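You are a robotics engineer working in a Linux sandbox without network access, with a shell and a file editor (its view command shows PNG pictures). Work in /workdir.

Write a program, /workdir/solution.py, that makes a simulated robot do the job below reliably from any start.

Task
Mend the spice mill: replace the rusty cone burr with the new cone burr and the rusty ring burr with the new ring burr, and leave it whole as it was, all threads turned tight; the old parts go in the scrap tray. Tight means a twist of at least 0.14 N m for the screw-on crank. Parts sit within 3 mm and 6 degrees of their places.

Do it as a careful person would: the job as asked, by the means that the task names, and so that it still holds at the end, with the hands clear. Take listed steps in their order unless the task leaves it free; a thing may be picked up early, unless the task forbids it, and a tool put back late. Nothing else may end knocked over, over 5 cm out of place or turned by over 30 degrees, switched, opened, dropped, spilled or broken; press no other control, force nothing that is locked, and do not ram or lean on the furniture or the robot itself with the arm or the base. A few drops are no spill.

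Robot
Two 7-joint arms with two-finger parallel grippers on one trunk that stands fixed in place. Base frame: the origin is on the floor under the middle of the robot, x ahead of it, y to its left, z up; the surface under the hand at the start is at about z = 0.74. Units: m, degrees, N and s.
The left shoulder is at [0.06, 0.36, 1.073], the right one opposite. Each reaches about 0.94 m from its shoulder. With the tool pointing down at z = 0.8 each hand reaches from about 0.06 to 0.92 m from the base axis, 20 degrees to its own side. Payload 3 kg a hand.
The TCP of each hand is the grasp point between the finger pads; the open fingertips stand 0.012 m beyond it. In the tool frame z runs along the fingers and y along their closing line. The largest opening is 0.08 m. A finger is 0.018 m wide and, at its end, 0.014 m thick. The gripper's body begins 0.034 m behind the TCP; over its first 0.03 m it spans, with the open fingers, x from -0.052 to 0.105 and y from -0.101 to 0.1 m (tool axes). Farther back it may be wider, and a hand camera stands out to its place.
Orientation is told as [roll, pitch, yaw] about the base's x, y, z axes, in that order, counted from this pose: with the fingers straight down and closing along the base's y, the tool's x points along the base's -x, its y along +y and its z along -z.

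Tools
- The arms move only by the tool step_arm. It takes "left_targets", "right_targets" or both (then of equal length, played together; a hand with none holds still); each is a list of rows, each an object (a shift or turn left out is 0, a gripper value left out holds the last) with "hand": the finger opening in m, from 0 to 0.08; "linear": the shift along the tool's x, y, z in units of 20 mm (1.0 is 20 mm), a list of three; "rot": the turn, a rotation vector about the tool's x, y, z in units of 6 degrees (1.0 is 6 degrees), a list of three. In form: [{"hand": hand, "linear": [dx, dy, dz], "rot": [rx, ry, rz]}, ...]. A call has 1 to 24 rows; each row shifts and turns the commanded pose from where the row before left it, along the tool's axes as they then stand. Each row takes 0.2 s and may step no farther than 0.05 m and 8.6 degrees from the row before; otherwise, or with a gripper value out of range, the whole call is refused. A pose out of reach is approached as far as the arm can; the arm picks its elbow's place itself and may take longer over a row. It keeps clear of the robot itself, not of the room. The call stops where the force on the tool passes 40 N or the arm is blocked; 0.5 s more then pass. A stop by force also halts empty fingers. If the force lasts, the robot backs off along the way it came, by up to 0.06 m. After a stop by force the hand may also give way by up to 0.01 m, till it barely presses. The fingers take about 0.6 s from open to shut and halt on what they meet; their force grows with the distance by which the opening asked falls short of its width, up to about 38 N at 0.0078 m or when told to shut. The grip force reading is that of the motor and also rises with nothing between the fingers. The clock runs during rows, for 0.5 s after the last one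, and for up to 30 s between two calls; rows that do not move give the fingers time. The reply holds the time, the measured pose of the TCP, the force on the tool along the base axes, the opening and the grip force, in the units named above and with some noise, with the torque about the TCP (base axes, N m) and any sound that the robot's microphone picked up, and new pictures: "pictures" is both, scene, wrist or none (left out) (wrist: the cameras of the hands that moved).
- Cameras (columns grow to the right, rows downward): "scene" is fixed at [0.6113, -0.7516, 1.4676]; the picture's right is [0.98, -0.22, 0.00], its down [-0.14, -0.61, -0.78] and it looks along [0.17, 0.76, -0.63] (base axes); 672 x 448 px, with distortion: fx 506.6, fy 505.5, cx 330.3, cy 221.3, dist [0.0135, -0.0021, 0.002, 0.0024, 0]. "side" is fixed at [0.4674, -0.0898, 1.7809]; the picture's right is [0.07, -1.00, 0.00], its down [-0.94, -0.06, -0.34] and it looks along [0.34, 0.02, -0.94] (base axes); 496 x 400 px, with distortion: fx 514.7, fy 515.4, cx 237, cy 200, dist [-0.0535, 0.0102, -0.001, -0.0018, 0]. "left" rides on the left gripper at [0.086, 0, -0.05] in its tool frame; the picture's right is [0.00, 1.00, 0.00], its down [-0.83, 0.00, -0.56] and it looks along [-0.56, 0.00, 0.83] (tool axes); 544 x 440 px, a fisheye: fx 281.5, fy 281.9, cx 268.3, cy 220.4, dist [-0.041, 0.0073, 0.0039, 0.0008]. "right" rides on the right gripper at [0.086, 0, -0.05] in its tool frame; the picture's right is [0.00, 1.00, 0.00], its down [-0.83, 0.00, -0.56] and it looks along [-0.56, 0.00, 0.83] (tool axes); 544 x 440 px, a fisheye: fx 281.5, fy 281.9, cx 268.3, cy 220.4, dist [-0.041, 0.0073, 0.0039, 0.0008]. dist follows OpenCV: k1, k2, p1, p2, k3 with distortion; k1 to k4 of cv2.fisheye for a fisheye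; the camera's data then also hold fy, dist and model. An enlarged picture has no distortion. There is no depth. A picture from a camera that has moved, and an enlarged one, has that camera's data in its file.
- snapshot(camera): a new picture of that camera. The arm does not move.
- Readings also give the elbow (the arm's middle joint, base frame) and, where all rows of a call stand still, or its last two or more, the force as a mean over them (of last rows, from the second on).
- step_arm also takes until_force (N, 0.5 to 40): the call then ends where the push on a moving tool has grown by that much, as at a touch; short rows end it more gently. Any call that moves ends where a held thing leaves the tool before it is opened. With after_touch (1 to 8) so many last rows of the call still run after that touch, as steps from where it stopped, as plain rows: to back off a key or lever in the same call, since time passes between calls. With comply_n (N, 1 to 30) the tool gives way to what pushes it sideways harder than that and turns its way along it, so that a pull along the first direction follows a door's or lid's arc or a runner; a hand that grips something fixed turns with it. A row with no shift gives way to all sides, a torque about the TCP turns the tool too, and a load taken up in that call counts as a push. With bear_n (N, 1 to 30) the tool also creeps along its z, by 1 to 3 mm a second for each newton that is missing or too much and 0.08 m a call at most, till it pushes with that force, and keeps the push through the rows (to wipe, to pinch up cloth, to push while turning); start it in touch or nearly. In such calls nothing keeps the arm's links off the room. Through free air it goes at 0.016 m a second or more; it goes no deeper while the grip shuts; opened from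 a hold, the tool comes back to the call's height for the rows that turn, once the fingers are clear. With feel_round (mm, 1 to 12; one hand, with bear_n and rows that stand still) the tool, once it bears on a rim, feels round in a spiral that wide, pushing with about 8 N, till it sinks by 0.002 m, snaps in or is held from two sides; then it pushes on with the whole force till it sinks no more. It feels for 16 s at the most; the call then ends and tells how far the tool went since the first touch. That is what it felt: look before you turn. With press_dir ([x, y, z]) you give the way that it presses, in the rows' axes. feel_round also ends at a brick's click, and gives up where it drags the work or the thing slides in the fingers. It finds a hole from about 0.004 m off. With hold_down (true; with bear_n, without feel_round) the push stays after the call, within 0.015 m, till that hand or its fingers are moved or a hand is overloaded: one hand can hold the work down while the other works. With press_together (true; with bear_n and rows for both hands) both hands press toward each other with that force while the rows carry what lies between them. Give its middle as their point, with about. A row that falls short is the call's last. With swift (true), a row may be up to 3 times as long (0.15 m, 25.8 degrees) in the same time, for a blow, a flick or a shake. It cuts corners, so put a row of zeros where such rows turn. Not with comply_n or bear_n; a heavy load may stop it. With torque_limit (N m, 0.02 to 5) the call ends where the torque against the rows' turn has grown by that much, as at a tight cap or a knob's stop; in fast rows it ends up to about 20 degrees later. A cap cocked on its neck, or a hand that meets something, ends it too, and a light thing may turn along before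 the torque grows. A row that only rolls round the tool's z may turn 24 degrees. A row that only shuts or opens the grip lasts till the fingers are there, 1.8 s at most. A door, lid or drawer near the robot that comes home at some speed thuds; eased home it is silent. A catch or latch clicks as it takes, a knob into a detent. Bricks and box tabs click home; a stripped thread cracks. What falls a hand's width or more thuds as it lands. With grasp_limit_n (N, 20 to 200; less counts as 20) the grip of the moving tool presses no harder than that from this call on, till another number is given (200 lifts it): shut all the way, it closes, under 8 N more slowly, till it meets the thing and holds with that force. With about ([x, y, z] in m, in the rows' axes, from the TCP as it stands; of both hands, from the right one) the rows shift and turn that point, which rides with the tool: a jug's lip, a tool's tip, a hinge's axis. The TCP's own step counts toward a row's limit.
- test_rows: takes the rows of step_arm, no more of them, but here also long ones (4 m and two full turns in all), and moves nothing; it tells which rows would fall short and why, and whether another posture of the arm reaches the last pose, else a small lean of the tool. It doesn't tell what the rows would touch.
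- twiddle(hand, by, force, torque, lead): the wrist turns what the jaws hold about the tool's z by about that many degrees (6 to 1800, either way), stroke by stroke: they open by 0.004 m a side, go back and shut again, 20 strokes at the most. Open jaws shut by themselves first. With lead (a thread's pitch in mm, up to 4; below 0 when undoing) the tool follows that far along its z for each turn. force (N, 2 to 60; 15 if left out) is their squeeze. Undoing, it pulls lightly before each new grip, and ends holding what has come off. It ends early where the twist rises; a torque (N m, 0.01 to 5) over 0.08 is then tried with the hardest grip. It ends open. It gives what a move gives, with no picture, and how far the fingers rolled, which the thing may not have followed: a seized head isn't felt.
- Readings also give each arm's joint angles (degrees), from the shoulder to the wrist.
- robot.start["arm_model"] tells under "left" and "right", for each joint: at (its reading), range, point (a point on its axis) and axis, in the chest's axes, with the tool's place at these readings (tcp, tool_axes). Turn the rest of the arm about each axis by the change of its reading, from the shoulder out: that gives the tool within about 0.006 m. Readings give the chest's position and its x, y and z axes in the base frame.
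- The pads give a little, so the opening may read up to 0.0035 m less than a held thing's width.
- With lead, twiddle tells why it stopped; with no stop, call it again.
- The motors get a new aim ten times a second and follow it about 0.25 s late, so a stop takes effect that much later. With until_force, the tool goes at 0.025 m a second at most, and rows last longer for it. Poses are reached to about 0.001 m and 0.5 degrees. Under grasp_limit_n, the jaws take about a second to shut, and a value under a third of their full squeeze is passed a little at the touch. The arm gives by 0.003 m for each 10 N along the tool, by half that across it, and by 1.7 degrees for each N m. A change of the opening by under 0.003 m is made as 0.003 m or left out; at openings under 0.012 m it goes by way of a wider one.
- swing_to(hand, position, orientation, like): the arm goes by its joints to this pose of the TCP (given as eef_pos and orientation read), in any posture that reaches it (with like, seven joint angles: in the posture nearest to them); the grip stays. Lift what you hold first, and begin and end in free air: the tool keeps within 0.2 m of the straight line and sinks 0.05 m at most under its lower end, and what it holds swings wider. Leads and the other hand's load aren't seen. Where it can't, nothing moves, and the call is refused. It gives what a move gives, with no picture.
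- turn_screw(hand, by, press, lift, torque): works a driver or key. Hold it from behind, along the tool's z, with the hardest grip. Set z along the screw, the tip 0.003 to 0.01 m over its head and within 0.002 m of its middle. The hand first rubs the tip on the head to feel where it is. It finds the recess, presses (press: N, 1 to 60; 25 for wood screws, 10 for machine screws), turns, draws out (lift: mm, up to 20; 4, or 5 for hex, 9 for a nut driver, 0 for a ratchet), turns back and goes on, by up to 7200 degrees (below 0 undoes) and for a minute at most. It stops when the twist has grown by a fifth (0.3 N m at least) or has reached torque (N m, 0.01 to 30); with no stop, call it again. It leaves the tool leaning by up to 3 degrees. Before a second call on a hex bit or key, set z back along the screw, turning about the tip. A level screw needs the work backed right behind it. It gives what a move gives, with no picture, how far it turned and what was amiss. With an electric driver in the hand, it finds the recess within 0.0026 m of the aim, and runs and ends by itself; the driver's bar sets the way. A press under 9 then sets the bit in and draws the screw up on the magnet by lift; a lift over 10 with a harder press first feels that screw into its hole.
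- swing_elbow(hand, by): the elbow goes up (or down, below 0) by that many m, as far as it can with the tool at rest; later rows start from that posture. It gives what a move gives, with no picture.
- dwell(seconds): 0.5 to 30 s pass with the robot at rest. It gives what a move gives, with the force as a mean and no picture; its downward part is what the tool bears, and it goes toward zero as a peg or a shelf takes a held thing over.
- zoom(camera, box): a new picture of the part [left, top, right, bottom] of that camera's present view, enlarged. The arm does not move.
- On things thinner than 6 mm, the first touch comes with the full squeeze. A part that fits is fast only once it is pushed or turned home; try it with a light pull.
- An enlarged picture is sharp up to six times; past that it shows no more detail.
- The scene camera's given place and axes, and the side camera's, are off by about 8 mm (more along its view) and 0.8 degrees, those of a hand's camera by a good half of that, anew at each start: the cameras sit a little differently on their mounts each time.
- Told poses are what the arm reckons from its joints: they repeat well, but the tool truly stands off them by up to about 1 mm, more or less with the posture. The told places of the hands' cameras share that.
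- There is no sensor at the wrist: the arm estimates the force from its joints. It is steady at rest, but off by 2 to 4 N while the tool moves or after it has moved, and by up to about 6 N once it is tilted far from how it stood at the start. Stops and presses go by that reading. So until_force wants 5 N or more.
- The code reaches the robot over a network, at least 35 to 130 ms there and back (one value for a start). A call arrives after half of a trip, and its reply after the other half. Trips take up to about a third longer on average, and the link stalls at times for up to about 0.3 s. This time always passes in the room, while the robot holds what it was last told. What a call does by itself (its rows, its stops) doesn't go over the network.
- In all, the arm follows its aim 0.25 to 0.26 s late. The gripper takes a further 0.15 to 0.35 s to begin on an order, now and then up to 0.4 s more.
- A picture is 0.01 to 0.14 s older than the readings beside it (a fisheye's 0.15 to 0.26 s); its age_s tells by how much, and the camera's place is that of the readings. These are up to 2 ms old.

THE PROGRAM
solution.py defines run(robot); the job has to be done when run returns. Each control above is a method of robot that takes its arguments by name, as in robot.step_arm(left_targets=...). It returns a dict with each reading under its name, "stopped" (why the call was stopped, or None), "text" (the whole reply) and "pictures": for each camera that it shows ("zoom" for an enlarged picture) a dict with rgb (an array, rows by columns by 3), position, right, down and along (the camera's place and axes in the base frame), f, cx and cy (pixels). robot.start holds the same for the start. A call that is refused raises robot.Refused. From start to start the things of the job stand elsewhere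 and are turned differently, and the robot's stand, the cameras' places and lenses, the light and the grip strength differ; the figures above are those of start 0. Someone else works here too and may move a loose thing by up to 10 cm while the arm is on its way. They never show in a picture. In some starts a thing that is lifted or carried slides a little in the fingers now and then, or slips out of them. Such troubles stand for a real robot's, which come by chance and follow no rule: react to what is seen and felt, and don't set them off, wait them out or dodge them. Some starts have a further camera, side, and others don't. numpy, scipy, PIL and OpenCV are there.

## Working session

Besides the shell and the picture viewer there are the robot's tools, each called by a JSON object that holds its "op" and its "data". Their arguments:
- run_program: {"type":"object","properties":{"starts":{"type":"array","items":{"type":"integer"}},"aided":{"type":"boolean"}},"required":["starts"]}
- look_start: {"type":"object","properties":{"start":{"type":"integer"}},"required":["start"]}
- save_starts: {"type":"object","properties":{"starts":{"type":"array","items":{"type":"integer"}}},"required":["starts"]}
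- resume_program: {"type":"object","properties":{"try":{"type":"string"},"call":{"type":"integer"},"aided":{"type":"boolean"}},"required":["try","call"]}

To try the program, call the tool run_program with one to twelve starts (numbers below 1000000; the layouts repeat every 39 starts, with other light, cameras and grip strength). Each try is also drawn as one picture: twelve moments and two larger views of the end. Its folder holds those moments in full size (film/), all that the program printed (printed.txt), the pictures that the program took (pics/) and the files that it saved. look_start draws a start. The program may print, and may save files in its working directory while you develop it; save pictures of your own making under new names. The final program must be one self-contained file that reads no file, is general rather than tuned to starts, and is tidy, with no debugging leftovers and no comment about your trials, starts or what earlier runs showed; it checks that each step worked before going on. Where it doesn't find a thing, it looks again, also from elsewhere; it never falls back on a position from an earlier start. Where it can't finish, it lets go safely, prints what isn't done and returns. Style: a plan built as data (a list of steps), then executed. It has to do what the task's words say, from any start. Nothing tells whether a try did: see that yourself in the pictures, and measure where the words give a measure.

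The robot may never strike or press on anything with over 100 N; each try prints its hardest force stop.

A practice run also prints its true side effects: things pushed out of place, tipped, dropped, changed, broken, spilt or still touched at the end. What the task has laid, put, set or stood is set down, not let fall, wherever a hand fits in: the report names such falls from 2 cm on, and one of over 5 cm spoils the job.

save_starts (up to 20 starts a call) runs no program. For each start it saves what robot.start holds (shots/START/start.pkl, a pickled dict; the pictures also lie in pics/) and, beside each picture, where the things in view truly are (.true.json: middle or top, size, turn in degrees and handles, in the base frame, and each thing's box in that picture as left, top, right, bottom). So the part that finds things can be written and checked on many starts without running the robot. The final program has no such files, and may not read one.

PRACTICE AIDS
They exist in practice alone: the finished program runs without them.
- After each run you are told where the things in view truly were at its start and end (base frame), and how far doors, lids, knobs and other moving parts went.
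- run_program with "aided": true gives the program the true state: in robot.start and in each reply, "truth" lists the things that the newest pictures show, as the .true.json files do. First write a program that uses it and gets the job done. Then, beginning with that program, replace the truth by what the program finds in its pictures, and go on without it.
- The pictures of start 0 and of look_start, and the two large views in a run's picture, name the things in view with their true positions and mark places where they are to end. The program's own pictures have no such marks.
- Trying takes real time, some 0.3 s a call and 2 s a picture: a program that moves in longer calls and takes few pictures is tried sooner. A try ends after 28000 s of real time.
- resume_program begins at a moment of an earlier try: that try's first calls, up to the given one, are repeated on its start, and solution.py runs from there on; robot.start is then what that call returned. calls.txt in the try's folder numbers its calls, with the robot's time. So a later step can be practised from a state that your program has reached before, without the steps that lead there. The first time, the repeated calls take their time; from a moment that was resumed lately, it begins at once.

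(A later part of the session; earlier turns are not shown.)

{"op": "run_program", "data": {"starts": [13,16,18,19], "aided": true}}

```text
start 13: the program ran to its end; ended at 254 s after 180 calls; force stops 0; side effects: cm crank is still touched; picture: runs/028_start13/film.png
truly, at the start (base frame, m): spice mill middle [0.565, -0.054, 0.824], turned -77.0 degrees; new cone burr middle [0.754, -0.163, 0.761], turned 54.0 degrees; new ring burr middle [0.719, -0.008, 0.752], turned 93.0 degrees; hopper middle [0.568, -0.053, 0.865], turned -77.0 degrees; screw-on crank middle [0.598, -0.046, 0.915], turned -77.0 degrees; rusty cone burr middle [0.568, -0.053, 0.849], turned -77.0 degrees; rusty ring burr middle [0.568, -0.053, 0.84], turned -77.0 degrees; scrap top [0.675, 0.27, 0.744], turned -90.0 degrees; scrap tray middle [0.675, 0.27, 0.752], turned -90.0 degrees
truly, at the end (base frame, m): spice mill middle [0.565, -0.054, 0.824], turned -77.0 degrees; new cone burr middle [0.754, -0.163, 0.761], turned 54.0 degrees; new ring burr middle [0.719, -0.008, 0.752], turned 93.0 degrees; hopper middle [0.568, -0.054, 0.865], turned -77.0 degrees; screw-on crank middle [0.449, 0.43, 1.101], turned -15.0 degrees; rusty cone burr middle [0.568, -0.054, 0.849], turned -77.0 degrees; rusty ring burr middle [0.568, -0.054, 0.84], turned -77.0 degrees; scrap top [0.675, 0.27, 0.744], turned -90.0 degrees; scrap tray middle [0.675, 0.27, 0.752], turned -90.0 degrees
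Stopped: the crank did not get to the table. Not done: [('move', 'crank', 'table'), ('move', 'hopper', 'table'), ('lab', 'new cone'), ('lab', 'new ring'), ('lab', 'crank'), ('lab', 'hopper'), ('lab', 'new cone'), ('lab', 'new ring'), ('lab', 'crank'), ('lab', 'hopper'), ('lab', 'new cone'), ('lab', 'new ring'), ('lab', 'crank'), ('lab', 'hopper'), ('withdraw',)]
The hands could not be taken away: the left arm cannot put the crank down.

start 16: the program ran to its end; ended at 242 s after 167 calls; force stops 0; side effects: none; picture: runs/028_start16/film.png
truly, at the start (base frame, m): spice mill middle [0.511, -0.013, 0.824], turned -40.0 degrees; new cone burr middle [0.65, -0.063, 0.761], turned -1.0 degrees; new ring burr middle [0.59, -0.229, 0.752], turned -141.0 degrees; hopper middle [0.513, -0.011, 0.865], turned -40.0 degrees; screw-on crank middle [0.533, 0.013, 0.915], turned -40.0 degrees; rusty cone burr middle [0.513, -0.011, 0.849], turned -40.0 degrees; rusty ring burr middle [0.513, -0.011, 0.84], turned -40.0 degrees; scrap top [0.625, 0.22, 0.744], turned -90.0 degrees; scrap tray middle [0.625, 0.22, 0.752], turned -90.0 degrees
truly, at the end (base frame, m): spice mill middle [0.511, -0.013, 0.824], turned -40.0 degrees; new cone burr middle [0.65, -0.063, 0.761], turned -1.0 degrees; new ring burr middle [0.59, -0.229, 0.752], turned -141.0 degrees; hopper middle [0.513, -0.011, 0.865], turned -40.0 degrees; screw-on crank middle [0.666, -0.462, 0.759], turned 105.0 degrees; rusty cone burr middle [0.513, -0.011, 0.849], turned -40.0 degrees; rusty ring burr middle [0.513, -0.011, 0.84], turned -40.0 degrees; scrap top [0.625, 0.22, 0.744], turned -90.0 degrees; scrap tray middle [0.625, 0.22, 0.752], turned -90.0 degrees
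Stopped: it found no way there; nothing moved. Not done: [('move', 'crank', 'table'), ('move', 'hopper', 'table'), ('lab', 'new cone'), ('lab', 'new ring'), ('lab', 'crank'), ('lab', 'hopper'), ('lab', 'new cone'), ('lab', 'new ring'), ('lab', 'crank'), ('lab', 'hopper'), ('lab', 'new cone'), ('lab', 'new ring'), ('lab', 'crank'), ('lab', 'hopper'), ('withdraw',)]

start 18: the program ran to its end; ended at 303 s after 208 calls; force stops 0; side effects: cm hopper is still touched; picture: runs/028_start18/film.png
truly, at the start (base frame, m): spice mill middle [0.464, 0.031, 0.824], turned -87.0 degrees; new cone burr middle [0.591, -0.096, 0.761], turned 33.0 degrees; new ring burr middle [0.579, -0.226, 0.752], turned -25.0 degrees; hopper middle [0.467, 0.031, 0.865], turned -87.0 degrees; screw-on crank middle [0.498, 0.033, 0.915], turned -87.0 degrees; rusty cone burr middle [0.467, 0.031, 0.849], turned -87.0 degrees; rusty ring burr middle [0.467, 0.031, 0.84], turned -87.0 degrees; scrap top [0.575, 0.27, 0.744], turned -90.0 degrees; scrap tray middle [0.575, 0.27, 0.752], turned -90.0 degrees
truly, at the end (base frame, m): spice mill middle [0.464, 0.031, 0.824], turned -87.0 degrees; new cone burr middle [0.591, -0.096, 0.761], turned 33.0 degrees; new ring burr middle [0.579, -0.226, 0.752], turned -25.0 degrees; hopper middle [0.439, 0.4, 1.075], turned 1.0 degrees; screw-on crank middle [0.738, 0.063, 0.759], turned -15.0 degrees; rusty cone burr middle [0.467, 0.031, 0.849], turned -87.0 degrees; rusty ring burr middle [0.467, 0.031, 0.84], turned -87.0 degrees; scrap top [0.575, 0.27, 0.744], turned -90.0 degrees; scrap tray middle [0.575, 0.27, 0.752], turned -90.0 degrees
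Stopped: the hopper did not get to the table. Not done: [('move', 'hopper', 'table'), ('lab', 'new cone'), ('lab', 'new ring'), ('lab', 'crank'), ('lab', 'hopper'), ('lab', 'new cone'), ('lab', 'new ring'), ('lab', 'crank'), ('lab', 'hopper'), ('lab', 'new cone'), ('lab', 'new ring'), ('lab', 'crank'), ('lab', 'hopper'), ('withdraw',)]
The hands could not be taken away: the left arm cannot put the hopper down.

start 19: the program ran to its end; ended at 1984 s after 1127 calls; force stops 2, the hardest at 47 N; side effects: cm hopper was dropped, not set down; cm cone was dropped, not set down; cm crank was dropped, not set down; picture: runs/028_start19/film.png
truly, at the start (base frame, m): spice mill middle [0.741, -0.129, 0.824], turned -135.0 degrees; new cone burr middle [0.752, -0.412, 0.761], turned 12.0 degrees; new ring burr middle [0.745, -0.3, 0.752], turned -84.0 degrees; hopper middle [0.743, -0.131, 0.865], turned -135.0 degrees; screw-on crank middle [0.765, -0.153, 0.915], turned -135.0 degrees; rusty cone burr middle [0.743, -0.131, 0.849], turned -135.0 degrees; rusty ring burr middle [0.743, -0.131, 0.84], turned -135.0 degrees; scrap top [0.725, 0.17, 0.744], turned -90.0 degrees; scrap tray middle [0.725, 0.17, 0.752], turned -90.0 degrees
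truly, at the end (base frame, m): spice mill middle [0.741, -0.129, 0.824], turned -135.0 degrees; new cone burr middle [0.521, -0.07, 0.761], turned 138.0 degrees; new ring burr middle [0.752, -0.345, 0.763], turned 52.0 degrees; hopper middle [0.554, -0.561, 0.771], turned 0.0 degrees; screw-on crank middle [0.513, -0.31, 0.759], turned 164.0 degrees; rusty cone burr middle [0.744, -0.131, 0.849], turned -135.0 degrees; rusty ring burr middle [0.744, -0.131, 0.84], turned -135.0 degrees; scrap top [0.725, 0.17, 0.744], turned -90.0 degrees
ok ok ok ok ok FAILED new ring the new ring did not get to the table
ok ok ok ok ok The mill is mended.
```

```bash
cd /workdir; for s in 13 16 18; do echo == $s; sed -n '/transfer crank/,$p' runs/028_start$s/log.txt | grep -E "transfer|put|TROUBLE|STOP" | cut -c1-170 | head -9; done; tail -8 runs/028_start16/calls.txt; echo; sed -n '/=====/,$p' runs/028_start19/log.txt | grep -v -E " (red|inhand|touch|settled|sight) " | cut -c1-175 | awk '{ if ($3=="find" && ++n>400) next; print }' | head -150
```

```text
== 13
[81 #58] transfer crank left [  0.567  -0.053   0.914 -61.708   0.   ] 0 1 table
[211 #132] put crank table None
[211 #132] TROUBLE the left arm cannot put the crank down
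[213 #134] put crank table None
[213 #134] TROUBLE the left arm cannot put the crank down
[216 #136] put crank table None
[216 #136] TROUBLE the left arm cannot put the crank down
[218 #138] put crank table None
[218 #138] TROUBLE the left arm cannot put the crank down
== 16
[84 #59] transfer crank right [  0.513  -0.012   0.914 -24.852   0.   ] 0 1 table
[210 #132] put crank table [ 0.695 -0.455  0.758  0.     0.   ]
== 18
[83 #57] transfer crank left [  0.467   0.03    0.914 -71.565   0.   ] 0 1 table
[208 #125] put crank table [0.73  0.035 0.758 0.    0.   ]
[227 #138] transfer hopper left [  0.467   0.031   0.889 -86.27    0.   ] 0 1 table
[260 #158] put hopper table None
[260 #158] TROUBLE the left arm cannot put the hopper down
[262 #160] put hopper table None
[262 #160] TROUBLE the left arm cannot put the hopper down
[265 #162] put hopper table None
[265 #162] TROUBLE the left arm cannot put the hopper down
159 232.2 s step_arm
160 232.3 s zoom
161 234.7 s step_arm
162 236.3 s step_arm
163 237.5 s step_arm
164 238.9 s step_arm
165 241.1 s swing_to
166 242.3 s step_arm

[261 #167] ===== new cone
[261 #167] transfer new cone right [  0.75   -0.412   0.777 -80.     45.   ] 0 1 table
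[283 #181] put new cone table [   0.485    0.175    0.777 -100.      45.   ]
[286 #182] HEARD heard: thud
[288 #183] DROP new cone [  0.65   -0.185   1.    -87.7    45.   ]
[288 #183] TROUBLE dropped
[291 #188] find new cone mill [ 0.743 -0.131  0.828] 0.63 [ 0.743 -0.129  0.828  0.     0.     0.   ] err [80.375 85.569 88.   ] tilt 0
[291 #189] find new cone table [ 0.743 -0.131  0.828] 0.46 [ 0.743 -0.129  0.828  0.     0.     0.   ] err [80.271 85.766 88.   ] tilt 0
[291 #189] find new cone table [ 0.743 -0.131  0.828] 0.49 [  0.701  -0.176   0.842  37.459 -98.      0.   ] err [ 37.758  39.323 102.5  ] tilt 0
[291 #190] find new cone table [ 0.534 -0.092  0.74 ] 0.36 [   0.495   -0.081    0.754 -121.13   -98.       0.   ] err [-168.004  134.366   14.5  ] tilt 0
[291 #192] find new cone table [ 0.562 -0.02   0.74 ] 0.37 [  0.547  -0.002   0.754  46.98  -98.      0.   ] err [-116.373  212.858   14.5  ] tilt 0
[291 #193] find new cone tray [0.708 0.164 0.744] 0.36 [   0.644    0.205    0.758 -175.895  -98.       0.   ] err [-18.762 419.752  18.5  ] tilt 0
[291 #193] transfer new cone right [  0.674  -0.196   0.842  37.459 -22.   ] 1 1 table
[330 #196] TROUBLE the new cone is not where it was
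[334 #205] find new cone tray [0.708 0.164 0.744] 0.4 [  0.692   0.102   0.758  -8.313 -98.      0.   ] err [ 29.411 317.32   18.5  ] tilt 0
[372 #210] find new cone table [ 0.662 -0.22   0.74 ] 0.71 [ 0.662 -0.215  0.74  37.459  0.     0.   ] err [-1.485  0.003  0.   ] tilt 0
[372 #210] transfer new cone right [   0.662   -0.215    0.777 -112.541   45.   ] 0 1 table
[400 #224] put new cone table [   0.695   -0.455    0.777 -160.      45.   ]
[418 #237] LAB ok new cone
[418 #237] ===== new ring
[418 #237] transfer new ring right [   0.742   -0.3      0.762 -140.      45.   ] 0 1 table
[436 #250] HEARD heard: thud
[438 #251] DROP new ring [   0.744   -0.298    0.929 -139.8     45.   ]
[438 #251] TROUBLE dropped
[442 #256] find new ring table [ 0.782 -0.296  0.74 ] 0.7 [  0.762  -0.295   0.763 161.222 -90.      0.   ] truth [0.773, -0.3, 0.763] 90 71.0
[442 #256] transfer new ring right [  0.781  -0.302   0.763 161.222 -10.   ] 1 0.3 table
[476 #270] put new ring table [  0.485   0.175   0.762 200.     50.   ]
[546 #290] find new ring table [0.474 0.168 0.74 ] 0.36 [  0.482   0.169   0.74  199.8     0.      0.   ] truth [0.482, 0.169, 0.752] 180 -175.0
[546 #290] find new ring table [0.474 0.168 0.74 ] 0.63 [   0.482    0.169    0.764  199.8   -180.       0.   ] truth [0.482, 0.169, 0.752] 180 -175.0
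[546 #290] transfer new ring left [   0.482    0.169    0.764 -115.2    -22.   ] 1 1 table
[574 #303] put new ring table [ 0.625  0.     0.762 80.    50.   ]
[597 #313] find new ring mill [ 0.743 -0.131  0.828] 0.62 [  0.744  -0.133   0.828 395.      0.      0.   ] truth [0.619, -0.005, 0.763] 90 -11.0
[597 #314] find new ring table [ 0.743 -0.131  0.828] 0.5 [  0.744  -0.133   0.828 395.      0.      0.   ] truth [0.619, -0.005, 0.763] 90 -11.0
[640 #321] find new ring table [ 0.614 -0.004  0.74 ] 0.58 [  0.62    0.007   0.763 438.585 -90.      0.   ] truth [0.619, -0.005, 0.763] 90 -11.0
[640 #322] find new ring tray [0.708 0.164 0.744] 0.43 [  0.73    0.117   0.767 449.333 -90.      0.   ] truth [0.619, -0.005, 0.763] 90 -11.0
[640 #322] transfer new ring left [ 0.618 -0.005  0.763 78.585 45.   ] 0 0.1 table
[685 #335] put new ring table [ 0.485  0.175  0.762  0.    45.   ]
[704 #345] find new ring table [0.494 0.204 0.74 ] 0.37 [  0.496   0.198   0.763 359.601 -90.      0.   ] truth [0.485, 0.2, 0.763] 90 -90.0
[720 #349] find new ring tray [0.708 0.164 0.744] 0.38 [  0.746   0.225   0.767 451.433 -90.      0.   ] truth [0.485, 0.2, 0.763] 90 -90.0
[720 #350] find new ring mill [ 0.743 -0.131  0.828] 0.43 [  0.741  -0.131   0.828 360.      0.      0.   ] truth [0.485, 0.2, 0.763] 90 -90.0
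[720 #351] find new ring table [ 0.743 -0.131  0.828] 0.48 [  0.741  -0.131   0.828 360.      0.      0.   ] truth [0.485, 0.2, 0.763] 90 -90.0
[720 #351] find new ring table [ 0.743 -0.131  0.828] 0.42 [  0.786  -0.178   0.851 407.554 -90.      0.   ] truth [0.485, 0.2, 0.763] 90 -90.0
[761 #354] find new ring table [0.494 0.196 0.74 ] 0.57 [  0.498   0.2     0.763 359.805 -90.      0.   ] truth [0.485, 0.2, 0.763] 90 -90.0
[761 #355] transfer new ring left [  0.478   0.2     0.763  -0.195 -10.   ] 1 0.3 table
[806 #368] put new ring table [ 0.625  0.     0.762 80.    50.   ]
[825 #377] find new ring mill [ 0.743 -0.131  0.828] 0.6 [  0.744  -0.133   0.828 440.6     0.      0.   ] err [ 115.027 -131.328   88.   ] tilt 0
[825 #378] find new ring table [ 0.743 -0.131  0.828] 0.46 [  0.744  -0.134   0.828 440.6     0.      0.   ] err [ 115.224 -131.547   88.   ] tilt 0
[863 #384] find new ring table [0.622 0.008 0.74 ] 0.61 [  0.628  -0.003   0.74  440.6     0.      0.   ] err [-0.907 -0.658  0.   ] tilt 0
[863 #384] transfer new ring left [ 0.628 -0.003  0.762 80.6   45.   ] 0 1 table
[893 #399] put new ring table [ 0.485  0.175  0.762  0.    45.   ]
[915 #414] LAB ok new ring
[915 #414] ===== crank
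[920 #417] transfer crank right [ 0.521 -0.315  0.758  1.067  0.   ] 0 1 table
[938 #430] DROP crank [ 0.521 -0.315  0.855  1.3   -0.2  ]
[938 #430] TROUBLE dropped
[942 #435] find crank table [ 0.522 -0.344  0.74 ] 0.73 [  0.521  -0.317   0.74  -87.615   0.      0.   ] err [-1.327 -0.481  0.   ] tilt 0
[942 #435] find crank table [ 0.522 -0.344  0.74 ] 0.37 [   0.511   -0.318    0.754 -178.941  -90.      90.   ] err [-11.053  -1.045  14.   ] tilt 0
[942 #435] transfer crank right [  0.521  -0.317   0.758 -12.615   0.   ] 0 1 table
[969 #449] put crank table [ 0.485 -0.56   0.758 -0.     0.   ]
[990 #464] LAB ok crank
[990 #464] ===== hopper
[990 #464] transfer hopper right [ 0.485 -0.035  0.795  0.116  0.   ] 0 1 table
[1009 #476] HEARD heard: thud
[1010 #477] DROP hopper [ 0.486 -0.035  1.001  0.2   -0.4  ]
[1010 #477] TROUBLE dropped
[1014 #482] find hopper table [ 0.546 -0.112  0.74 ] 0.76 [  0.531  -0.094   0.764 137.414 -67.      0.   ] truth [0.553, -0.112, 0.778] 67 -154.0
[1014 #482] transfer hopper right [  0.537  -0.1     0.768 137.414  35.   ] 0 0.1 table
[1044 #498] put hopper table [ 0.555 -0.315  0.795  0.    35.   ]
[1064 #508] find hopper table [ 0.522 -0.316  0.74 ] 0.46 [  0.561  -0.316   0.764   0.514 -67.      0.   ] truth [0.533, -0.316, 0.778] 67 70.0
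[1064 #508] transfer hopper right [ 0.553 -0.316  0.768  0.514 35.   ] 0 0.1 table
[1087 #522] put hopper table [ 0.485 -0.035  0.795  0.    35.   ]
[1105 #531] find hopper table [0.454 0.    0.74 ] 0.46 [  0.491  -0.017   0.764 -18.693 -67.      0.   ] truth [0.464, -0.008, 0.778] 67 75.0
[1105 #532] transfer hopper right [  0.443  -0.001   0.786 161.307  45.   ] -1 1 table
[1127 #542] TROUBLE the hand met something on its way to the hopper
[1132 #547] find hopper table [0.462 0.    0.74 ] 0.47 [  0.496  -0.015   0.764 -18.935 -67.      0.   ] truth [0.469, -0.003, 0.778] 67 77.0
[1164 #557] find hopper table [0.462 0.012 0.74 ] 0.56 [  0.497  -0.011   0.764 -16.179 -67.      0.   ] truth [0.469, -0.003, 0.778] 67 77.0
[1164 #559] find hopper tray [0.708 0.164 0.744] 0.39 [   0.735    0.175    0.768 -180.35   -67.       0.   ] truth [0.469, -0.003, 0.778] 67 77.0
[1188 #565] find hopper table [ 0.478 -0.008  0.74 ] 0.71 [  0.493  -0.017   0.764 -18.574 -67.      0.   ] truth [0.469, -0.003, 0.778] 67 77.0
[1188 #565] transfer hopper right [  0.445  -0.      0.786 161.426  45.   ] -1 1 table
[1212 #578] put hopper table [  0.555  -0.315   0.795  40.    -22.   ]
[1230 #588] find hopper table [ 0.59  -0.296  0.74 ] 0.76 [   0.583   -0.297    0.74  -206.603    0.       0.   ] err [-0.312  0.215  0.   ] tilt 0
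[1230 #588] find hopper table [ 0.59  -0.296  0.74 ] 0.58 [   0.62    -0.264    0.764 -319.448  -67.       0.   ] err [36.767 32.601 24.4  ] tilt 0
[1230 #588] transfer hopper right [  0.583  -0.297   0.795 -26.603   0.   ] 0 1 table
[1253 #601] put hopper table [ 0.485 -0.035  0.795  0.     0.   ]
[1274 #616] LAB ok hopper
[1274 #616] ===== new cone
[1274 #616] transfer new cone right [ 0.695 -0.455  0.777 40.3   45.   ] 0 1 table
[1294 #629] HEARD heard: thud
[1295 #630] DROP new cone [ 0.694 -0.455  1.    40.3   44.8  ]
[1295 #630] TROUBLE dropped
[1299 #635] find new cone table [ 0.69 -0.46  0.74] 0.67 [ 0.696 -0.455  0.74  -9.7    0.     0.   ] err [-1.35 -0.17  0.  ] tilt 0
[1299 #635] transfer new cone right [ 0.696 -0.455  0.777 40.3   45.   ] 0 1 table
[1325 #651] put new cone table [  0.59   -0.28    0.777 120.     45.   ]
[1346 #665] LAB ok new cone
[1346 #665] ===== new ring
[1346 #665] transfer new ring right [  0.485   0.174   0.762 199.9    45.   ] 0 1 table
[1363 #677] HEARD heard: thud
[1365 #678] DROP new ring [  0.485   0.175   0.905 199.4    45.3  ]
[1365 #678] TROUBLE dropped
[1369 #683] find new ring table [0.542 0.192 0.74 ] 0.39 [  0.543   0.197   0.74  359.9     0.      0.   ] truth [0.542, 0.196, 0.752] 180 -92.0
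[1369 #683] find new ring table [0.542 0.192 0.74 ] 0.74 [   0.543    0.197    0.764  359.9   -180.       0.   ] truth [0.542, 0.196, 0.752] 180 -92.0
[1369 #683] find new ring table [0.542 0.192 0.74 ] 0.37 [  0.523   0.208   0.763 515.381 -90.      0.   ] truth [0.542, 0.196, 0.752] 180 -92.0
[1369 #683] transfer new ring right [  0.543   0.197   0.764 104.9   -22.   ] 1 1 table
[1401 #699] put new ring table [  0.73   -0.385   0.762 140.     50.   ]
[1422 #709] find new ring table [ 0.906 -0.444  0.74 ] 0.73 [  0.948  -0.412   0.763 265.463 -90.      0.   ] truth [0.747, -0.372, 0.763] 90 50.0
[1422 #709] TROUBLE no arm can take the new ring
[1433 #714] find new ring table [ 0.906 -0.444  0.74 ] 0.71 [  0.949  -0.411   0.763  86.03  -90.      0.   ] truth [0.747, -0.372, 0.763] 90 50.0
[1433 #714] TROUBLE no arm can take the new ring
[1444 #719] find new ring table [ 0.906 -0.444  0.74 ] 0.73 [  0.948  -0.412   0.763 265.323 -90.      0.   ] truth [0.747, -0.372, 0.763] 90 50.0
[1444 #719] TROUBLE no arm can take the new ring
[1456 #724] find new ring table [ 0.906 -0.444  0.74 ] 0.73 [  0.948  -0.412   0.763 265.488 -90.      0.   ] truth [0.747, -0.372, 0.763] 90 50.0
[1456 #724] TROUBLE no arm can take the new ring
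[1467 #729] find new ring table [ 0.906 -0.444  0.74 ] 0.68 [  0.947  -0.411   0.763  86.054 -90.      0.   ] truth [0.747, -0.372, 0.763] 90 50.0
[1467 #729] TROUBLE no arm can take the new ring
[1478 #734] find new ring table [ 0.906 -0.444  0.74 ] 0.72 [  0.948  -0.412   0.763 265.347 -90.      0.   ] truth [0.747, -0.372, 0.763] 90 50.0
[1478 #734] TROUBLE no arm can take the new ring
[1489 #739] find new ring table [ 0.906 -0.444  0.74 ] 0.72 [  0.947  -0.412   0.763 265.347 -90.      0.   ] truth [0.747, -0.372, 0.763] 90 50.0
[1489 #739] TROUBLE no arm can take the new ring
[1499 #744] find new ring table [ 0.906 -0.44   0.74 ] 0.72 [  0.948  -0.412   0.763 265.347 -90.      0.   ] truth [0.747, -0.372, 0.763] 90 50.0
[1499 #744] TROUBLE no arm can take the new ring
[1510 #749] find new ring table [ 0.906 -0.444  0.74 ] 0.72 [  0.948  -0.412   0.763 265.347 -90.      0.   ] truth [0.747, -0.372, 0.763] 90 50.0
[1510 #749] TROUBLE no arm can take the new ring
[1521 #754] find new ring table [ 0.906 -0.444  0.74 ] 0.74 [  0.948  -0.412   0.763 265.371 -90.      0.   ] truth [0.747, -0.372, 0.763] 90 50.0
[1521 #754] TROUBLE no arm can take the new ring
[1532 #759] find new ring table [ 0.906 -0.44   0.74 ] 0.73 [  0.948  -0.412   0.763 265.371 -90.      0.   ] truth [0.747, -0.372, 0.763] 90 50.0
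[1532 #759] TROUBLE no arm can take the new ring
[1543 #764] find new ring table [ 0.906 -0.444  0.74 ] 0.72 [  0.947  -0.412   0.763 265.371 -90.      0.   ] truth [0.747, -0.372, 0.763] 90 50.0
[1543 #764] TROUBLE no arm can take the new ring
[1554 #769] find new ring table [ 0.906 -0.44   0.74 ] 0.72 [  0.948  -0.412   0.763 265.371 -90.      0.   ] truth [0.747, -0.372, 0.763] 90 50.0
[1554 #769] TROUBLE no arm can take the new ring
[1565 #774] find new ring table [ 0.906 -0.444  0.74 ] 0.71 [  0.948  -0.412   0.763 265.394 -90.      0.   ] truth [0.747, -0.372, 0.763] 90 50.0
[1565 #774] TROUBLE no arm can take the new ring
[1576 #777] LAB failed new ring the new ring did not get to the table
[1576 #777] ===== crank
[1576 #777] transfer crank right [ 0.486 -0.56   0.758 30.412  0.   ] 0 1 table
[1600 #792] put crank table [ 0.73  -0.42   0.758  0.     0.   ]
[1606 #795] HEARD heard: thud
[1607 #796] DROP crank [ 0.73  -0.42   0.905  0.2   -0.2  ]
[1607 #796] TROUBLE dropped
[1611 #801] find crank table [ 0.742 -0.404  0.74 ] 0.7 [  0.74   -0.41    0.74  -80.821   0.      0.   ] err [-1.005 -0.274  0.   ] tilt 0
[1611 #801] transfer crank right [ 0.74  -0.41   0.758 -5.821  0.   ] 0 1 table
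[1628 #809] STOP step_arm stopped in row 2 (right hand): the force on the tool passed its limit at 40 N (the reading
[1628 #809] TROUBLE the right arm was stopped: stopped in row 2 (right hand): the force on the tool passed its limit at 40 N (the readings are from after the stop); the comman
[1633 #814] find crank table [ 0.746 -0.396  0.74 ] 0.74 [  0.741  -0.41    0.74  -80.8     0.      0.   ] err [-0.581 -0.194  0.   ] tilt 0
[1633 #814] find crank table [ 0.746 -0.396  0.74 ] 0.37 [   0.73    -0.412    0.754 -171.177  -90.      90.   ] err [-10.801  -2.029  14.   ] tilt 0
[1633 #814] transfer crank right [ 0.741 -0.41   0.758 -5.8    0.   ] 0 1 table
[1650 #822] STOP step_arm stopped in row 2 (right hand): the force on the tool passed its limit at 47 N (the reading
[1650 #822] TROUBLE the right arm was stopped: stopped in row 2 (right hand): the force on the tool passed its limit at 47 N (the readings are from after the stop); the comman
[1654 #827] find crank table [ 0.746 -0.408  0.74 ] 0.74 [  0.74   -0.41    0.74  -80.781   0.      0.   ] err [-0.84  -0.304  0.   ] tilt 0
[1654 #827] find crank table [ 0.746 -0.408  0.74 ] 0.36 [   0.73    -0.412    0.754 -170.955  -90.      90.   ] err [-10.961  -2.289  14.   ] tilt 0
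```

```bash
cd /workdir; ls; ls src; wc -l src/*.py; cat src/mk; ls runs | tail -20
```

```text
__pycache__
ba1.pkl
ba1.py
build.sh
devlib.py
ds.py
ed.py
kin0.py
m1.png
m2.png
map1.py
mk
mont.py
mounts.pkl
old
pics
pk.py
rel.py
runs
shots
solution.py
src
src_aided_bak
src_v1_bak
start0
t_cal.py
t_cand.py
t_hand.py
t_lie.py
t_map.py
t_mill.py
t_plan.py
t_prof.py
t_red.py
t_scan.py
t_sight.py
vis0.py
vt.py
a_head.py
b_arm.py
c_view.py
d_shapes.py
d_things.py
dev.py
dev_aided.py
dev_drop.py
dev_lab.py
e_room.py
f_eyes.py
g_plan.py
h_job.py
x_tight.py
x_undo.py
   90 src/a_head.py
  180 src/b_arm.py
  104 src/c_view.py
   35 src/d_shapes.py
  100 src/d_things.py
   34 src/dev.py
   72 src/dev_aided.py
   17 src/dev_drop.py
   41 src/dev_lab.py
   79 src/e_room.py
  122 src/f_eyes.py
  138 src/g_plan.py
  260 src/h_job.py
   28 src/x_tight.py
   23 src/x_undo.py
 1323 total
021_start2
021_start6
021_start7
021_start8
021_start9
022_start7
023_start12
024_start2
025_start7
026_start12
027_start13
027_start14
027_start15
027_start16
027_start17
027_start6
028_start13
028_start16
028_start18
028_start19cat: src/mk: No such file or directory
```

```bash
cd /workdir/src; cat a_head.py b_arm.py c_view.py
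```

```text
"""Mend the spice mill: take it apart, swap both burrs, and build it up again.

Everything is found with the hand cameras, which are first calibrated on the hopper's rim.
A hand pose is [x, y, z, yaw, tilt] of the middle of the pads; a positive tilt raises the camera.
Lengths are in metres and angles in degrees.
"""
from collections import namedtuple

import cv2
import numpy as np
from scipy.optimize import least_squares
from scipy.spatial.transform import Rotation

PLAN = [
    ("survey",),
    ("find", "mill"),
    ("calibrate", "left"),
    ("calibrate", "right"),
    ("find", "tray", "new ring", "new cone"),
    ("move", "crank", "table"),
    ("move", "hopper", "table"),
    ("move", "rusty ring", "tray"),
    ("move", "rusty cone", "tray"),
    ("move", "new cone", "mill"),
    ("move", "new ring", "mill"),
    ("move", "hopper", "mill"),
    ("move", "crank", "mill"),
    ("withdraw",),
]

TABLE = 0.74
TRAVEL = TABLE + 0.26       # height at which a hand and its load clear everything
PLATE = TABLE + 0.088       # top plate of the mill
SHAFT = TABLE + 0.168       # tip of the shaft
HUB = TABLE + 0.156         # top of the hopper's hub, where the tight crank sits
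TRAY_FLOOR = TABLE + 0.004
PITCH, TURNS = 0.00125, 6    # of the crank's thread
TIGHT = 0.2                 # twist that the crank has to resist, in N m
STROKE = 270                # a whole number of the flutes in the crank's hub
LEAN = 45                   # tilt that keeps the palm off the shaft while a burr is held
TILTS = (-28, 50)           # tilts that keep camera and palm off the table
TOUCH = 7                   # force that counts as a touch, in N
PAD = 0.003                 # from the TCP to the middle of the pads
SEEN = 0.3                  # share of an outline that has to show where a thing is expected
FOUND = 0.42                # the same, where it is searched for
SURE = 0.6                  # the same, to look no further
LOOKOUTS = [("right", [0.45, -0.32, TABLE + 0.42, 0, -8]), ("left", [0.45, 0.22, TABLE + 0.42, 0, -8]),
            ("right", [0.62, -0.2, TABLE + 0.36, 30, 25]), ("left", [0.62, 0.1, TABLE + 0.36, -30, 25]),
            ("right", [0.55, -0.3, TABLE + 0.3, 90, 0]), ("left", [0.55, 0.2, TABLE + 0.3, -90, 0])]
# turn from the arm's heading, tilt, height of the hand, shift to its side
CALIBRATION_VIEWS = [(0, 0, TRAVEL + 0.12, 0), (0, 0, TRAVEL, 0.05), (80, 0, TRAVEL, -0.04),
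                     (160, 0, TRAVEL + 0.02, 0), (170, LEAN, TRAVEL, 0.04), (100, LEAN, TRAVEL + 0.04, -0.03)]
UP = np.array([0.0, 0.0, 1.0])


class Trouble(Exception):
    """A step did not work as planned."""


def wrap(angle, period=360):
    return (angle + period / 2) % period - period / 2


def rotation(yaw, tilt=0.0):
    """Rotation matrices for a tilt about y followed by a turn about z."""
    angles = np.stack(np.broadcast_arrays(yaw, tilt), -1)
    matrices = Rotation.from_euler("ZY", angles.reshape(-1, 2), degrees=True).as_matrix()
    return matrices.reshape(angles.shape[:-1] + (3, 3))


def tool_axes(pose):
    return rotation(pose[..., 3], pose[..., 4]) * [-1, 1, -1]


def at_height(pose, z):
    pose = np.array(pose, float)
    pose[..., 2] = z
    return pose


def grid(*axes):
    return np.stack(np.meshgrid(*axes, indexing="ij"), -1).reshape(-1, len(axes))


def between(start, end, step=0.04, turn=8.0):
    """Evenly spaced poses that lead from start (left out) to end."""
    change = end - start
    count = max(np.linalg.norm(change[..., :3], axis=-1).max() / step,
                np.linalg.norm(change[..., 3:], axis=-1).max() / turn, 1)
    return list(np.linspace(start, end, int(np.ceil(count)) + 1)[1:])


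class Arm:
    """Readings, kinematics and motions of one arm."""

    def __init__(self, robot, hand):
        self.robot, self.hand = robot, hand
        self.side = 1 if hand == "left" else -1
        self.model = {key: np.array(value) for key, value in robot.start["arm_model"][hand].items()}
        self.chest = np.array(robot.start["chest position"])
        self.mount = np.zeros(6)
        self.pose, self.load = np.zeros(5), None
        self.read(robot.start)
        self.first_view, self.first_pose = View(self, robot.start["pictures"][hand]), (self.pose[:3], self.axes)
        self.home = np.array([0.44, 0.4 * self.side, TRAVEL + 0.1, 0, 0])
        joints = self.joints[None]
        for pose in between(self.pose, self.home, 0.01):
            joints = self.follow(joints, pose[None])[0]
        self.home_joints = joints[0]

    def read(self, reply):
        value = lambda name: np.array(reply[f"{self.hand}_{name}"], float)
        turned = Rotation.from_euler("xyz", value("orientation"), degrees=True)
        yaw, tilt, _ = turned.as_euler("ZYX", degrees=True)
        self.axes = turned.as_matrix() * [-1, 1, -1]
        self.pose = np.array([*value("eef_pos") + PAD * self.axes[:, 2],
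                              self.pose[3] + wrap(yaw - self.pose[3]), tilt])
        self.joints = value("joint angles")
        self.width = float(value("gripper_width"))

    def chain(self, joints):
        """Pad position, tool axes, and each joint's point and axis, for many postures at once."""
        model = self.model
        turn, shift = np.tile(np.eye(3), (len(joints), 1, 1)), self.chest
        points, axes = [], []
        for angle, point, axis in zip(np.radians(joints - model["at"]).T, model["point"], model["axis"]):
            points.append(shift + turn @ point)
            axes.append(turn @ axis)
            turn = turn @ Rotation.from_rotvec(np.outer(angle, axis)).as_matrix()
            shift = points[-1] - turn @ point
        tool = turn @ model["tool_axes"].T
        return shift + turn @ model["tcp"] + PAD * tool[..., 2], tool, np.stack(points, 1), np.stack(axes, 1)

    def follow(self, joints, poses):
        """Postures for poses near those of the given ones, and the degrees that their joints have to spare."""
        low, high = self.model["range"].T.copy()
        low[3] = 30     # the elbow is stretched here
        wanted = tool_axes(poses)
        damping = np.diag([1e-4, 1e-4, 2e-3, 1e-4, 1e-4, 1e-4, 1e-4])
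        for _ in range(3):
            place, tool, points, axes = self.chain(joints)
            turn = Rotation.from_matrix(wanted @ tool.swapaxes(1, 2)).as_rotvec()
            error = np.hstack([poses[:, :3] - place, 0.3 * turn])
            slopes = np.concatenate([np.cross(axes, place[:, None] - points), 0.3 * axes], 2)
            pull = slopes @ error[..., None]
            pull[:, 2, 0] -= 2e-4 * np.radians(joints[:, 2])
            change = np.linalg.solve(slopes @ slopes.swapaxes(1, 2) + damping, pull)[..., 0]
            joints = np.clip(joints + np.degrees(change).clip(-15, 15), low, high)
        spare = np.minimum(joints - low, high - joints).min(1)
        return joints, np.where(np.linalg.norm(error, axis=1) < 0.004, spare, -1.0)

    def rows(self, poses):
        """The rows that lead from the present pose through the given ones."""
        rows, place, axes = [], self.pose[:3] - PAD * self.axes[:, 2], self.axes
        for pose in poses:
            next_axes = tool_axes(pose)
            next_place = pose[:3] - PAD * next_axes[:, 2]
            turn = Rotation.from_matrix(axes.T @ next_axes).as_rotvec(degrees=True)
            rows.append({"linear": (axes.T @ (next_place - place) / 0.02).tolist(), "rot": (turn / 6).tolist()})
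            place, axes = next_place, next_axes
        return rows

    def play(self, rows, yaw=None, **options):
        """Play rows that end at the given yaw; gives the reason for a stop, or None."""
        before = self.pose[3], self.joints[6]
        reply = self.robot.step_arm(**{f"{self.hand}_targets": rows}, **options)
        self.read(reply)
        if yaw is None or reply["stopped"]:
            yaw = before[0] + self.side * (self.joints[6] - before[1])
        self.pose[3] = yaw + wrap(self.pose[3] - yaw)
        return reply["stopped"]

    def through(self, *ends):
        """Move through free air along straight lines, and come to rest."""
        poses = [self.pose]
        for end in ends:
            poses += between(poses[-1], end, *((0.025, 6) if self.load else (0.04, 7.5)))
        poses = poses[1:] + poses[-1:] * 2
        rows = self.rows(poses)
        for first in range(0, len(rows), 24):
            stop = self.play(rows[first:first + 24], poses[first:first + 24][-1][3])
            if stop:
                raise Trouble(f"the {self.hand} arm was stopped: {stop}")

    def settle(self, pose):
        """Move to a pose nearby and correct what is left over."""
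        for _ in range(3):
            self.through(pose)
            if np.linalg.norm(self.pose[:3] - pose[:3]) < 0.0005:
                return
        if np.linalg.norm(self.pose[:3] - pose[:3]) > 0.003:
            raise Trouble(f"the {self.hand} hand does not reach its place")

    def travel(self, pose):
        """Rise, then cross the table to a pose that is high enough."""
        self.through(at_height(self.pose, max(self.pose[2], TRAVEL)), pose)

    def go_home(self):
        """Rise, draw back, and swing into the resting posture."""
        if np.abs(self.joints - self.home_joints).max() < 10:
            return
        self.rise()
        self.play(self.rows(between(self.pose, self.pose + (self.home - self.pose) * [0.3, 0.3, 0.7, 0, 0])))
        reply = self.robot.swing_to(hand=self.hand, position=(self.home[:3] + PAD * UP).tolist(),
                                    orientation=[0, 0, 0], like=self.home_joints.tolist())
        self.pose[3] = 0
        self.read(reply)
        if reply["stopped"]:
            raise Trouble(f"the {self.hand} arm was stopped: {reply['stopped']}")

    def probe(self, pose, step=0.005, force=TOUCH):
        """Move slowly to a pose; tells whether a touch ended it early."""
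        while np.linalg.norm(pose[:3] - self.pose[:3]) > 0.0015:
            poses = between(self.pose, pose, step)
            if self.play(self.rows(poses[:24]), until_force=force):
                self.rest()
                return True
            if len(poses) <= 24:
                break
        return False

    def rise(self):
        self.through(at_height(self.pose, max(self.pose[2], TRAVEL)))

    def feel(self):
        """Bear down and feel round for the hole that the held part belongs in."""
        self.play([{}] * 3, bear_n=8, feel_round=5, press_dir=(self.axes.T @ -UP).tolist())

    def rest(self):
        self.play([{}] * 2)

    def grip(self, width):
        for _ in range(3):
            if not self.play([{"hand": width}, {}, {}]):
                return

    def let_go(self):
        self.load = None
        self.grip(min(self.width + 0.018, 0.08))

    def roll(self, angle, lead=0.0, per_row=24, **options):
        """Turn the upright hand, anticlockwise from above, rising by lead with each turn."""
        count = int(np.ceil(abs(angle) / per_row))
        row = {"rot": [0, 0, -angle / count / 6], "linear": [0, 0, -lead * angle / 360 / count / 0.02]}
        return self.play([row] * count, self.pose[3] + angle, **options)

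    def roll_room(self):
        """How far the upright hand can still turn clockwise and anticlockwise."""
        return np.abs(np.sort(self.side * (self.model["range"][6] - self.joints[6]))).tolist()

    def snapshot(self):
        return View(self, self.robot.snapshot(camera=self.hand)["pictures"][self.hand])

    def pixels(self, pose, points):
        """Where points would lie in the camera's picture with the hand at a pose."""
        place, axes = self.first_pose
        return self.first_view.project(place + (points - pose[:3]) @ tool_axes(pose) @ axes.T)

    def shows(self, pose, point, margin=0.2):
        """Whether the camera would have a point in view, that share of the picture from its sides and the palm."""
        column, row = self.pixels(pose, point) / self.first_view.size
        return margin < column < 1 - margin and 0.7 * margin < row < 0.8 - margin

    def look(self, point, radius):
        """An enlarged picture of the ball of that radius round a point."""
        pixels = self.pixels(self.pose, point + radius * np.vstack([np.eye(3), -np.eye(3), grid(*[[-0.57, 0.57]] * 3)]))
        size = self.first_view.size
        low = np.clip(pixels.min(0), 20, size - 60)
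        box = [int(edge) for edge in (*low, *np.clip(pixels.max(0), low + 40, size - 20))]
        return View(self, self.robot.zoom(camera=self.hand, box=box)["pictures"]["zoom"])


class View:
    """One picture of a hand camera, with its geometry."""

    def __init__(self, arm, picture):
        self.arm, self.rgb = arm, np.asarray(picture["rgb"])
        self.told_place = np.array(picture["position"], float)
        told = np.column_stack([picture["right"], picture["down"], picture["along"]])
        self.told_axes = Rotation.from_matrix(told).as_matrix()
        self.focal = np.array([picture["f"], picture.get("fy", picture["f"])])
        self.centre = np.array([picture["cx"], picture["cy"]])
        self.fisheye = list(picture["dist"]) if picture.get("model") == "fisheye" else None
        self.size = np.array(self.rgb.shape[1::-1])
        self.colour = np.log(cv2.GaussianBlur(self.rgb.astype(np.float32), (0, 0), 1) + 4)
        self.edges = self.find_edges()

    def find_edges(self):
        """Thin edges as vectors at twice the angle of their normals, of length one where they are clear."""
        shade = np.sqrt(self.rgb.astype(np.float32) / 255 + 0.02)
        shade = cv2.GaussianBlur(shade, (0, 0), 0.7 if self.fisheye else 1.3)
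        across, down = (cv2.Sobel(shade, cv2.CV_32F, *order) / 8 for order in ((1, 0), (0, 1)))
        doubled = ((across + 1j * down) ** 2).sum(-1)
        slope = np.sqrt(doubled) * 1e4
        thin = cv2.Canny(np.int16(slope.real), np.int16(slope.imag), 20, 40, L2gradient=True) > 0
        edges = thin * doubled / (np.abs(doubled) + 0.008 ** 2)
        return np.dstack([edges.real, edges.imag]).astype(np.float32)

    def frame(self):
        """Place and axes of the camera, corrected for how it sits on its mount."""
        shift, turn = self.arm.mount[:3], self.arm.mount[3:]
        return self.told_place + self.told_axes @ shift, self.told_axes @ Rotation.from_rotvec(turn).as_matrix()

    def project(self, points):
        place, axes = self.frame()
        local = (points - place) @ axes
        if self.fisheye is None:
            return local[..., :2] / np.maximum(local[..., 2:], 1e-3) * self.focal + self.centre
        across = np.hypot(local[..., :1], local[..., 1:2]) + 1e-9
        angle = np.arctan2(across, local[..., 2:])
        angle = angle * np.polyval([*self.fisheye[::-1], 1], angle ** 2)
        return local[..., :2] / across * angle * self.focal + self.centre

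    def sample(self, image, pixels):
        """Values of an image at pixels (an array of at least three dimensions); zero outside."""
        flat = pixels.reshape(-1, *pixels.shape[-2:]).astype(np.float32)
        values = cv2.remap(image, flat, None, cv2.INTER_LINEAR)
        return values.reshape(pixels.shape[:-1] + image.shape[2:])

    def trace(self, outline, poses):
        """Pixels of an outline at each pose, and the stretch in the picture that each of them stands for."""
        axes = Rotation.from_euler("ZYZ", poses[:, 3:], degrees=True).as_matrix()
        points, tangents, normals = (outline[:, first:first + 3] @ axes.swapaxes(1, 2) for first in (0, 3, 6))
        points += poses[:, None, :3]
        rays = self.frame()[0] - points
        flanks = outline[:, 9] != 0
        aside = np.cross(tangents[:, flanks], rays[:, flanks])
        points[:, flanks] += outline[flanks, 9:] * aside / (np.linalg.norm(aside, axis=-1, keepdims=True) + 1e-12)
        pixels = self.project(points)
        facing = (rays * normals).sum(-1, keepdims=True) >= 0
        return pixels, (self.project(points + 0.1 * tangents) - pixels) * facing

    def match(self, outline, poses, slack):
        """For each pose, the share of the outline that has an edge along it within the slack."""
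        distance = np.linalg.norm(poses[:, :3].mean(0) + outline[:, :3].mean(0) - self.frame()[0])
        blur = max(slack * self.focal[0] / distance, 1.0)
        field = cv2.GaussianBlur(self.edges, (0, 0), blur) * blur * np.sqrt(2 * np.pi)
        field /= np.maximum(np.linalg.norm(field, axis=-1, keepdims=True), 1)
        shares = []
        for some in np.array_split(poses, len(poses) // 2000 + 1):
            pixels, stretch = self.trace(outline, some)
            (x, y), (cosine, sine) = np.moveaxis(stretch, -1, 0), np.moveaxis(self.sample(field, pixels), -1, 0)
            length = np.hypot(x, y) + 1e-9
            shares.append((((y * y - x * x) * cosine - 2 * x * y * sine) / length).sum(1) / length.sum(1))
        return np.concatenate(shares)

    def fit(self, outline, pose, spans, step, moves=np.eye(6), doubt=0.0):
        """The pose [x, y, z, yaw, lean, spin] near a given one that matches best, and its share.

        It is sought within spans along the moves; a metre's departure costs doubt of the share."""
        degrees = np.degrees(1 / np.linalg.norm(outline[:, :3], axis=1).max())
        spans, units = np.asarray(spans, float), np.array([1, 1, 1, degrees, degrees, degrees])
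        moves, counts = (moves * units[:, None])[spans > 0], np.round(spans / units / step)[spans > 0]

        def rate(offsets):
            shares = self.match(outline, pose + offsets @ moves, max(0.6 * step, 0.0003))
            return shares - doubt * np.linalg.norm(offsets, axis=1)

        offsets = step * grid(*[np.arange(-count, count + 1) for count in counts])
        shares, peaks = rate(offsets), []
        while len(peaks) < 6 and shares.max() > -1:
            peaks.append(offsets[shares.argmax()])
            shares[np.abs(offsets - peaks[-1]).max(1) < 1.5 * step] = -1
        while step > 0.0001:
            step *= 0.6
            offsets = np.array(peaks)[:, None] + step * grid(*[[0, -1, 1]] * len(moves))
            shares = rate(np.vstack(offsets)).reshape(len(peaks), -1)
            peaks = offsets[np.arange(len(peaks)), shares.argmax(1)]
        return pose + peaks[shares.max(1).argmax()] @ moves, shares.max()

    def redness(self, points):
        """How much redder than green the picture is at the points, as a rule."""
        red, green, _ = self.sample(self.colour, self.project(points)[None])[0].T
        return np.median(red - green)
```

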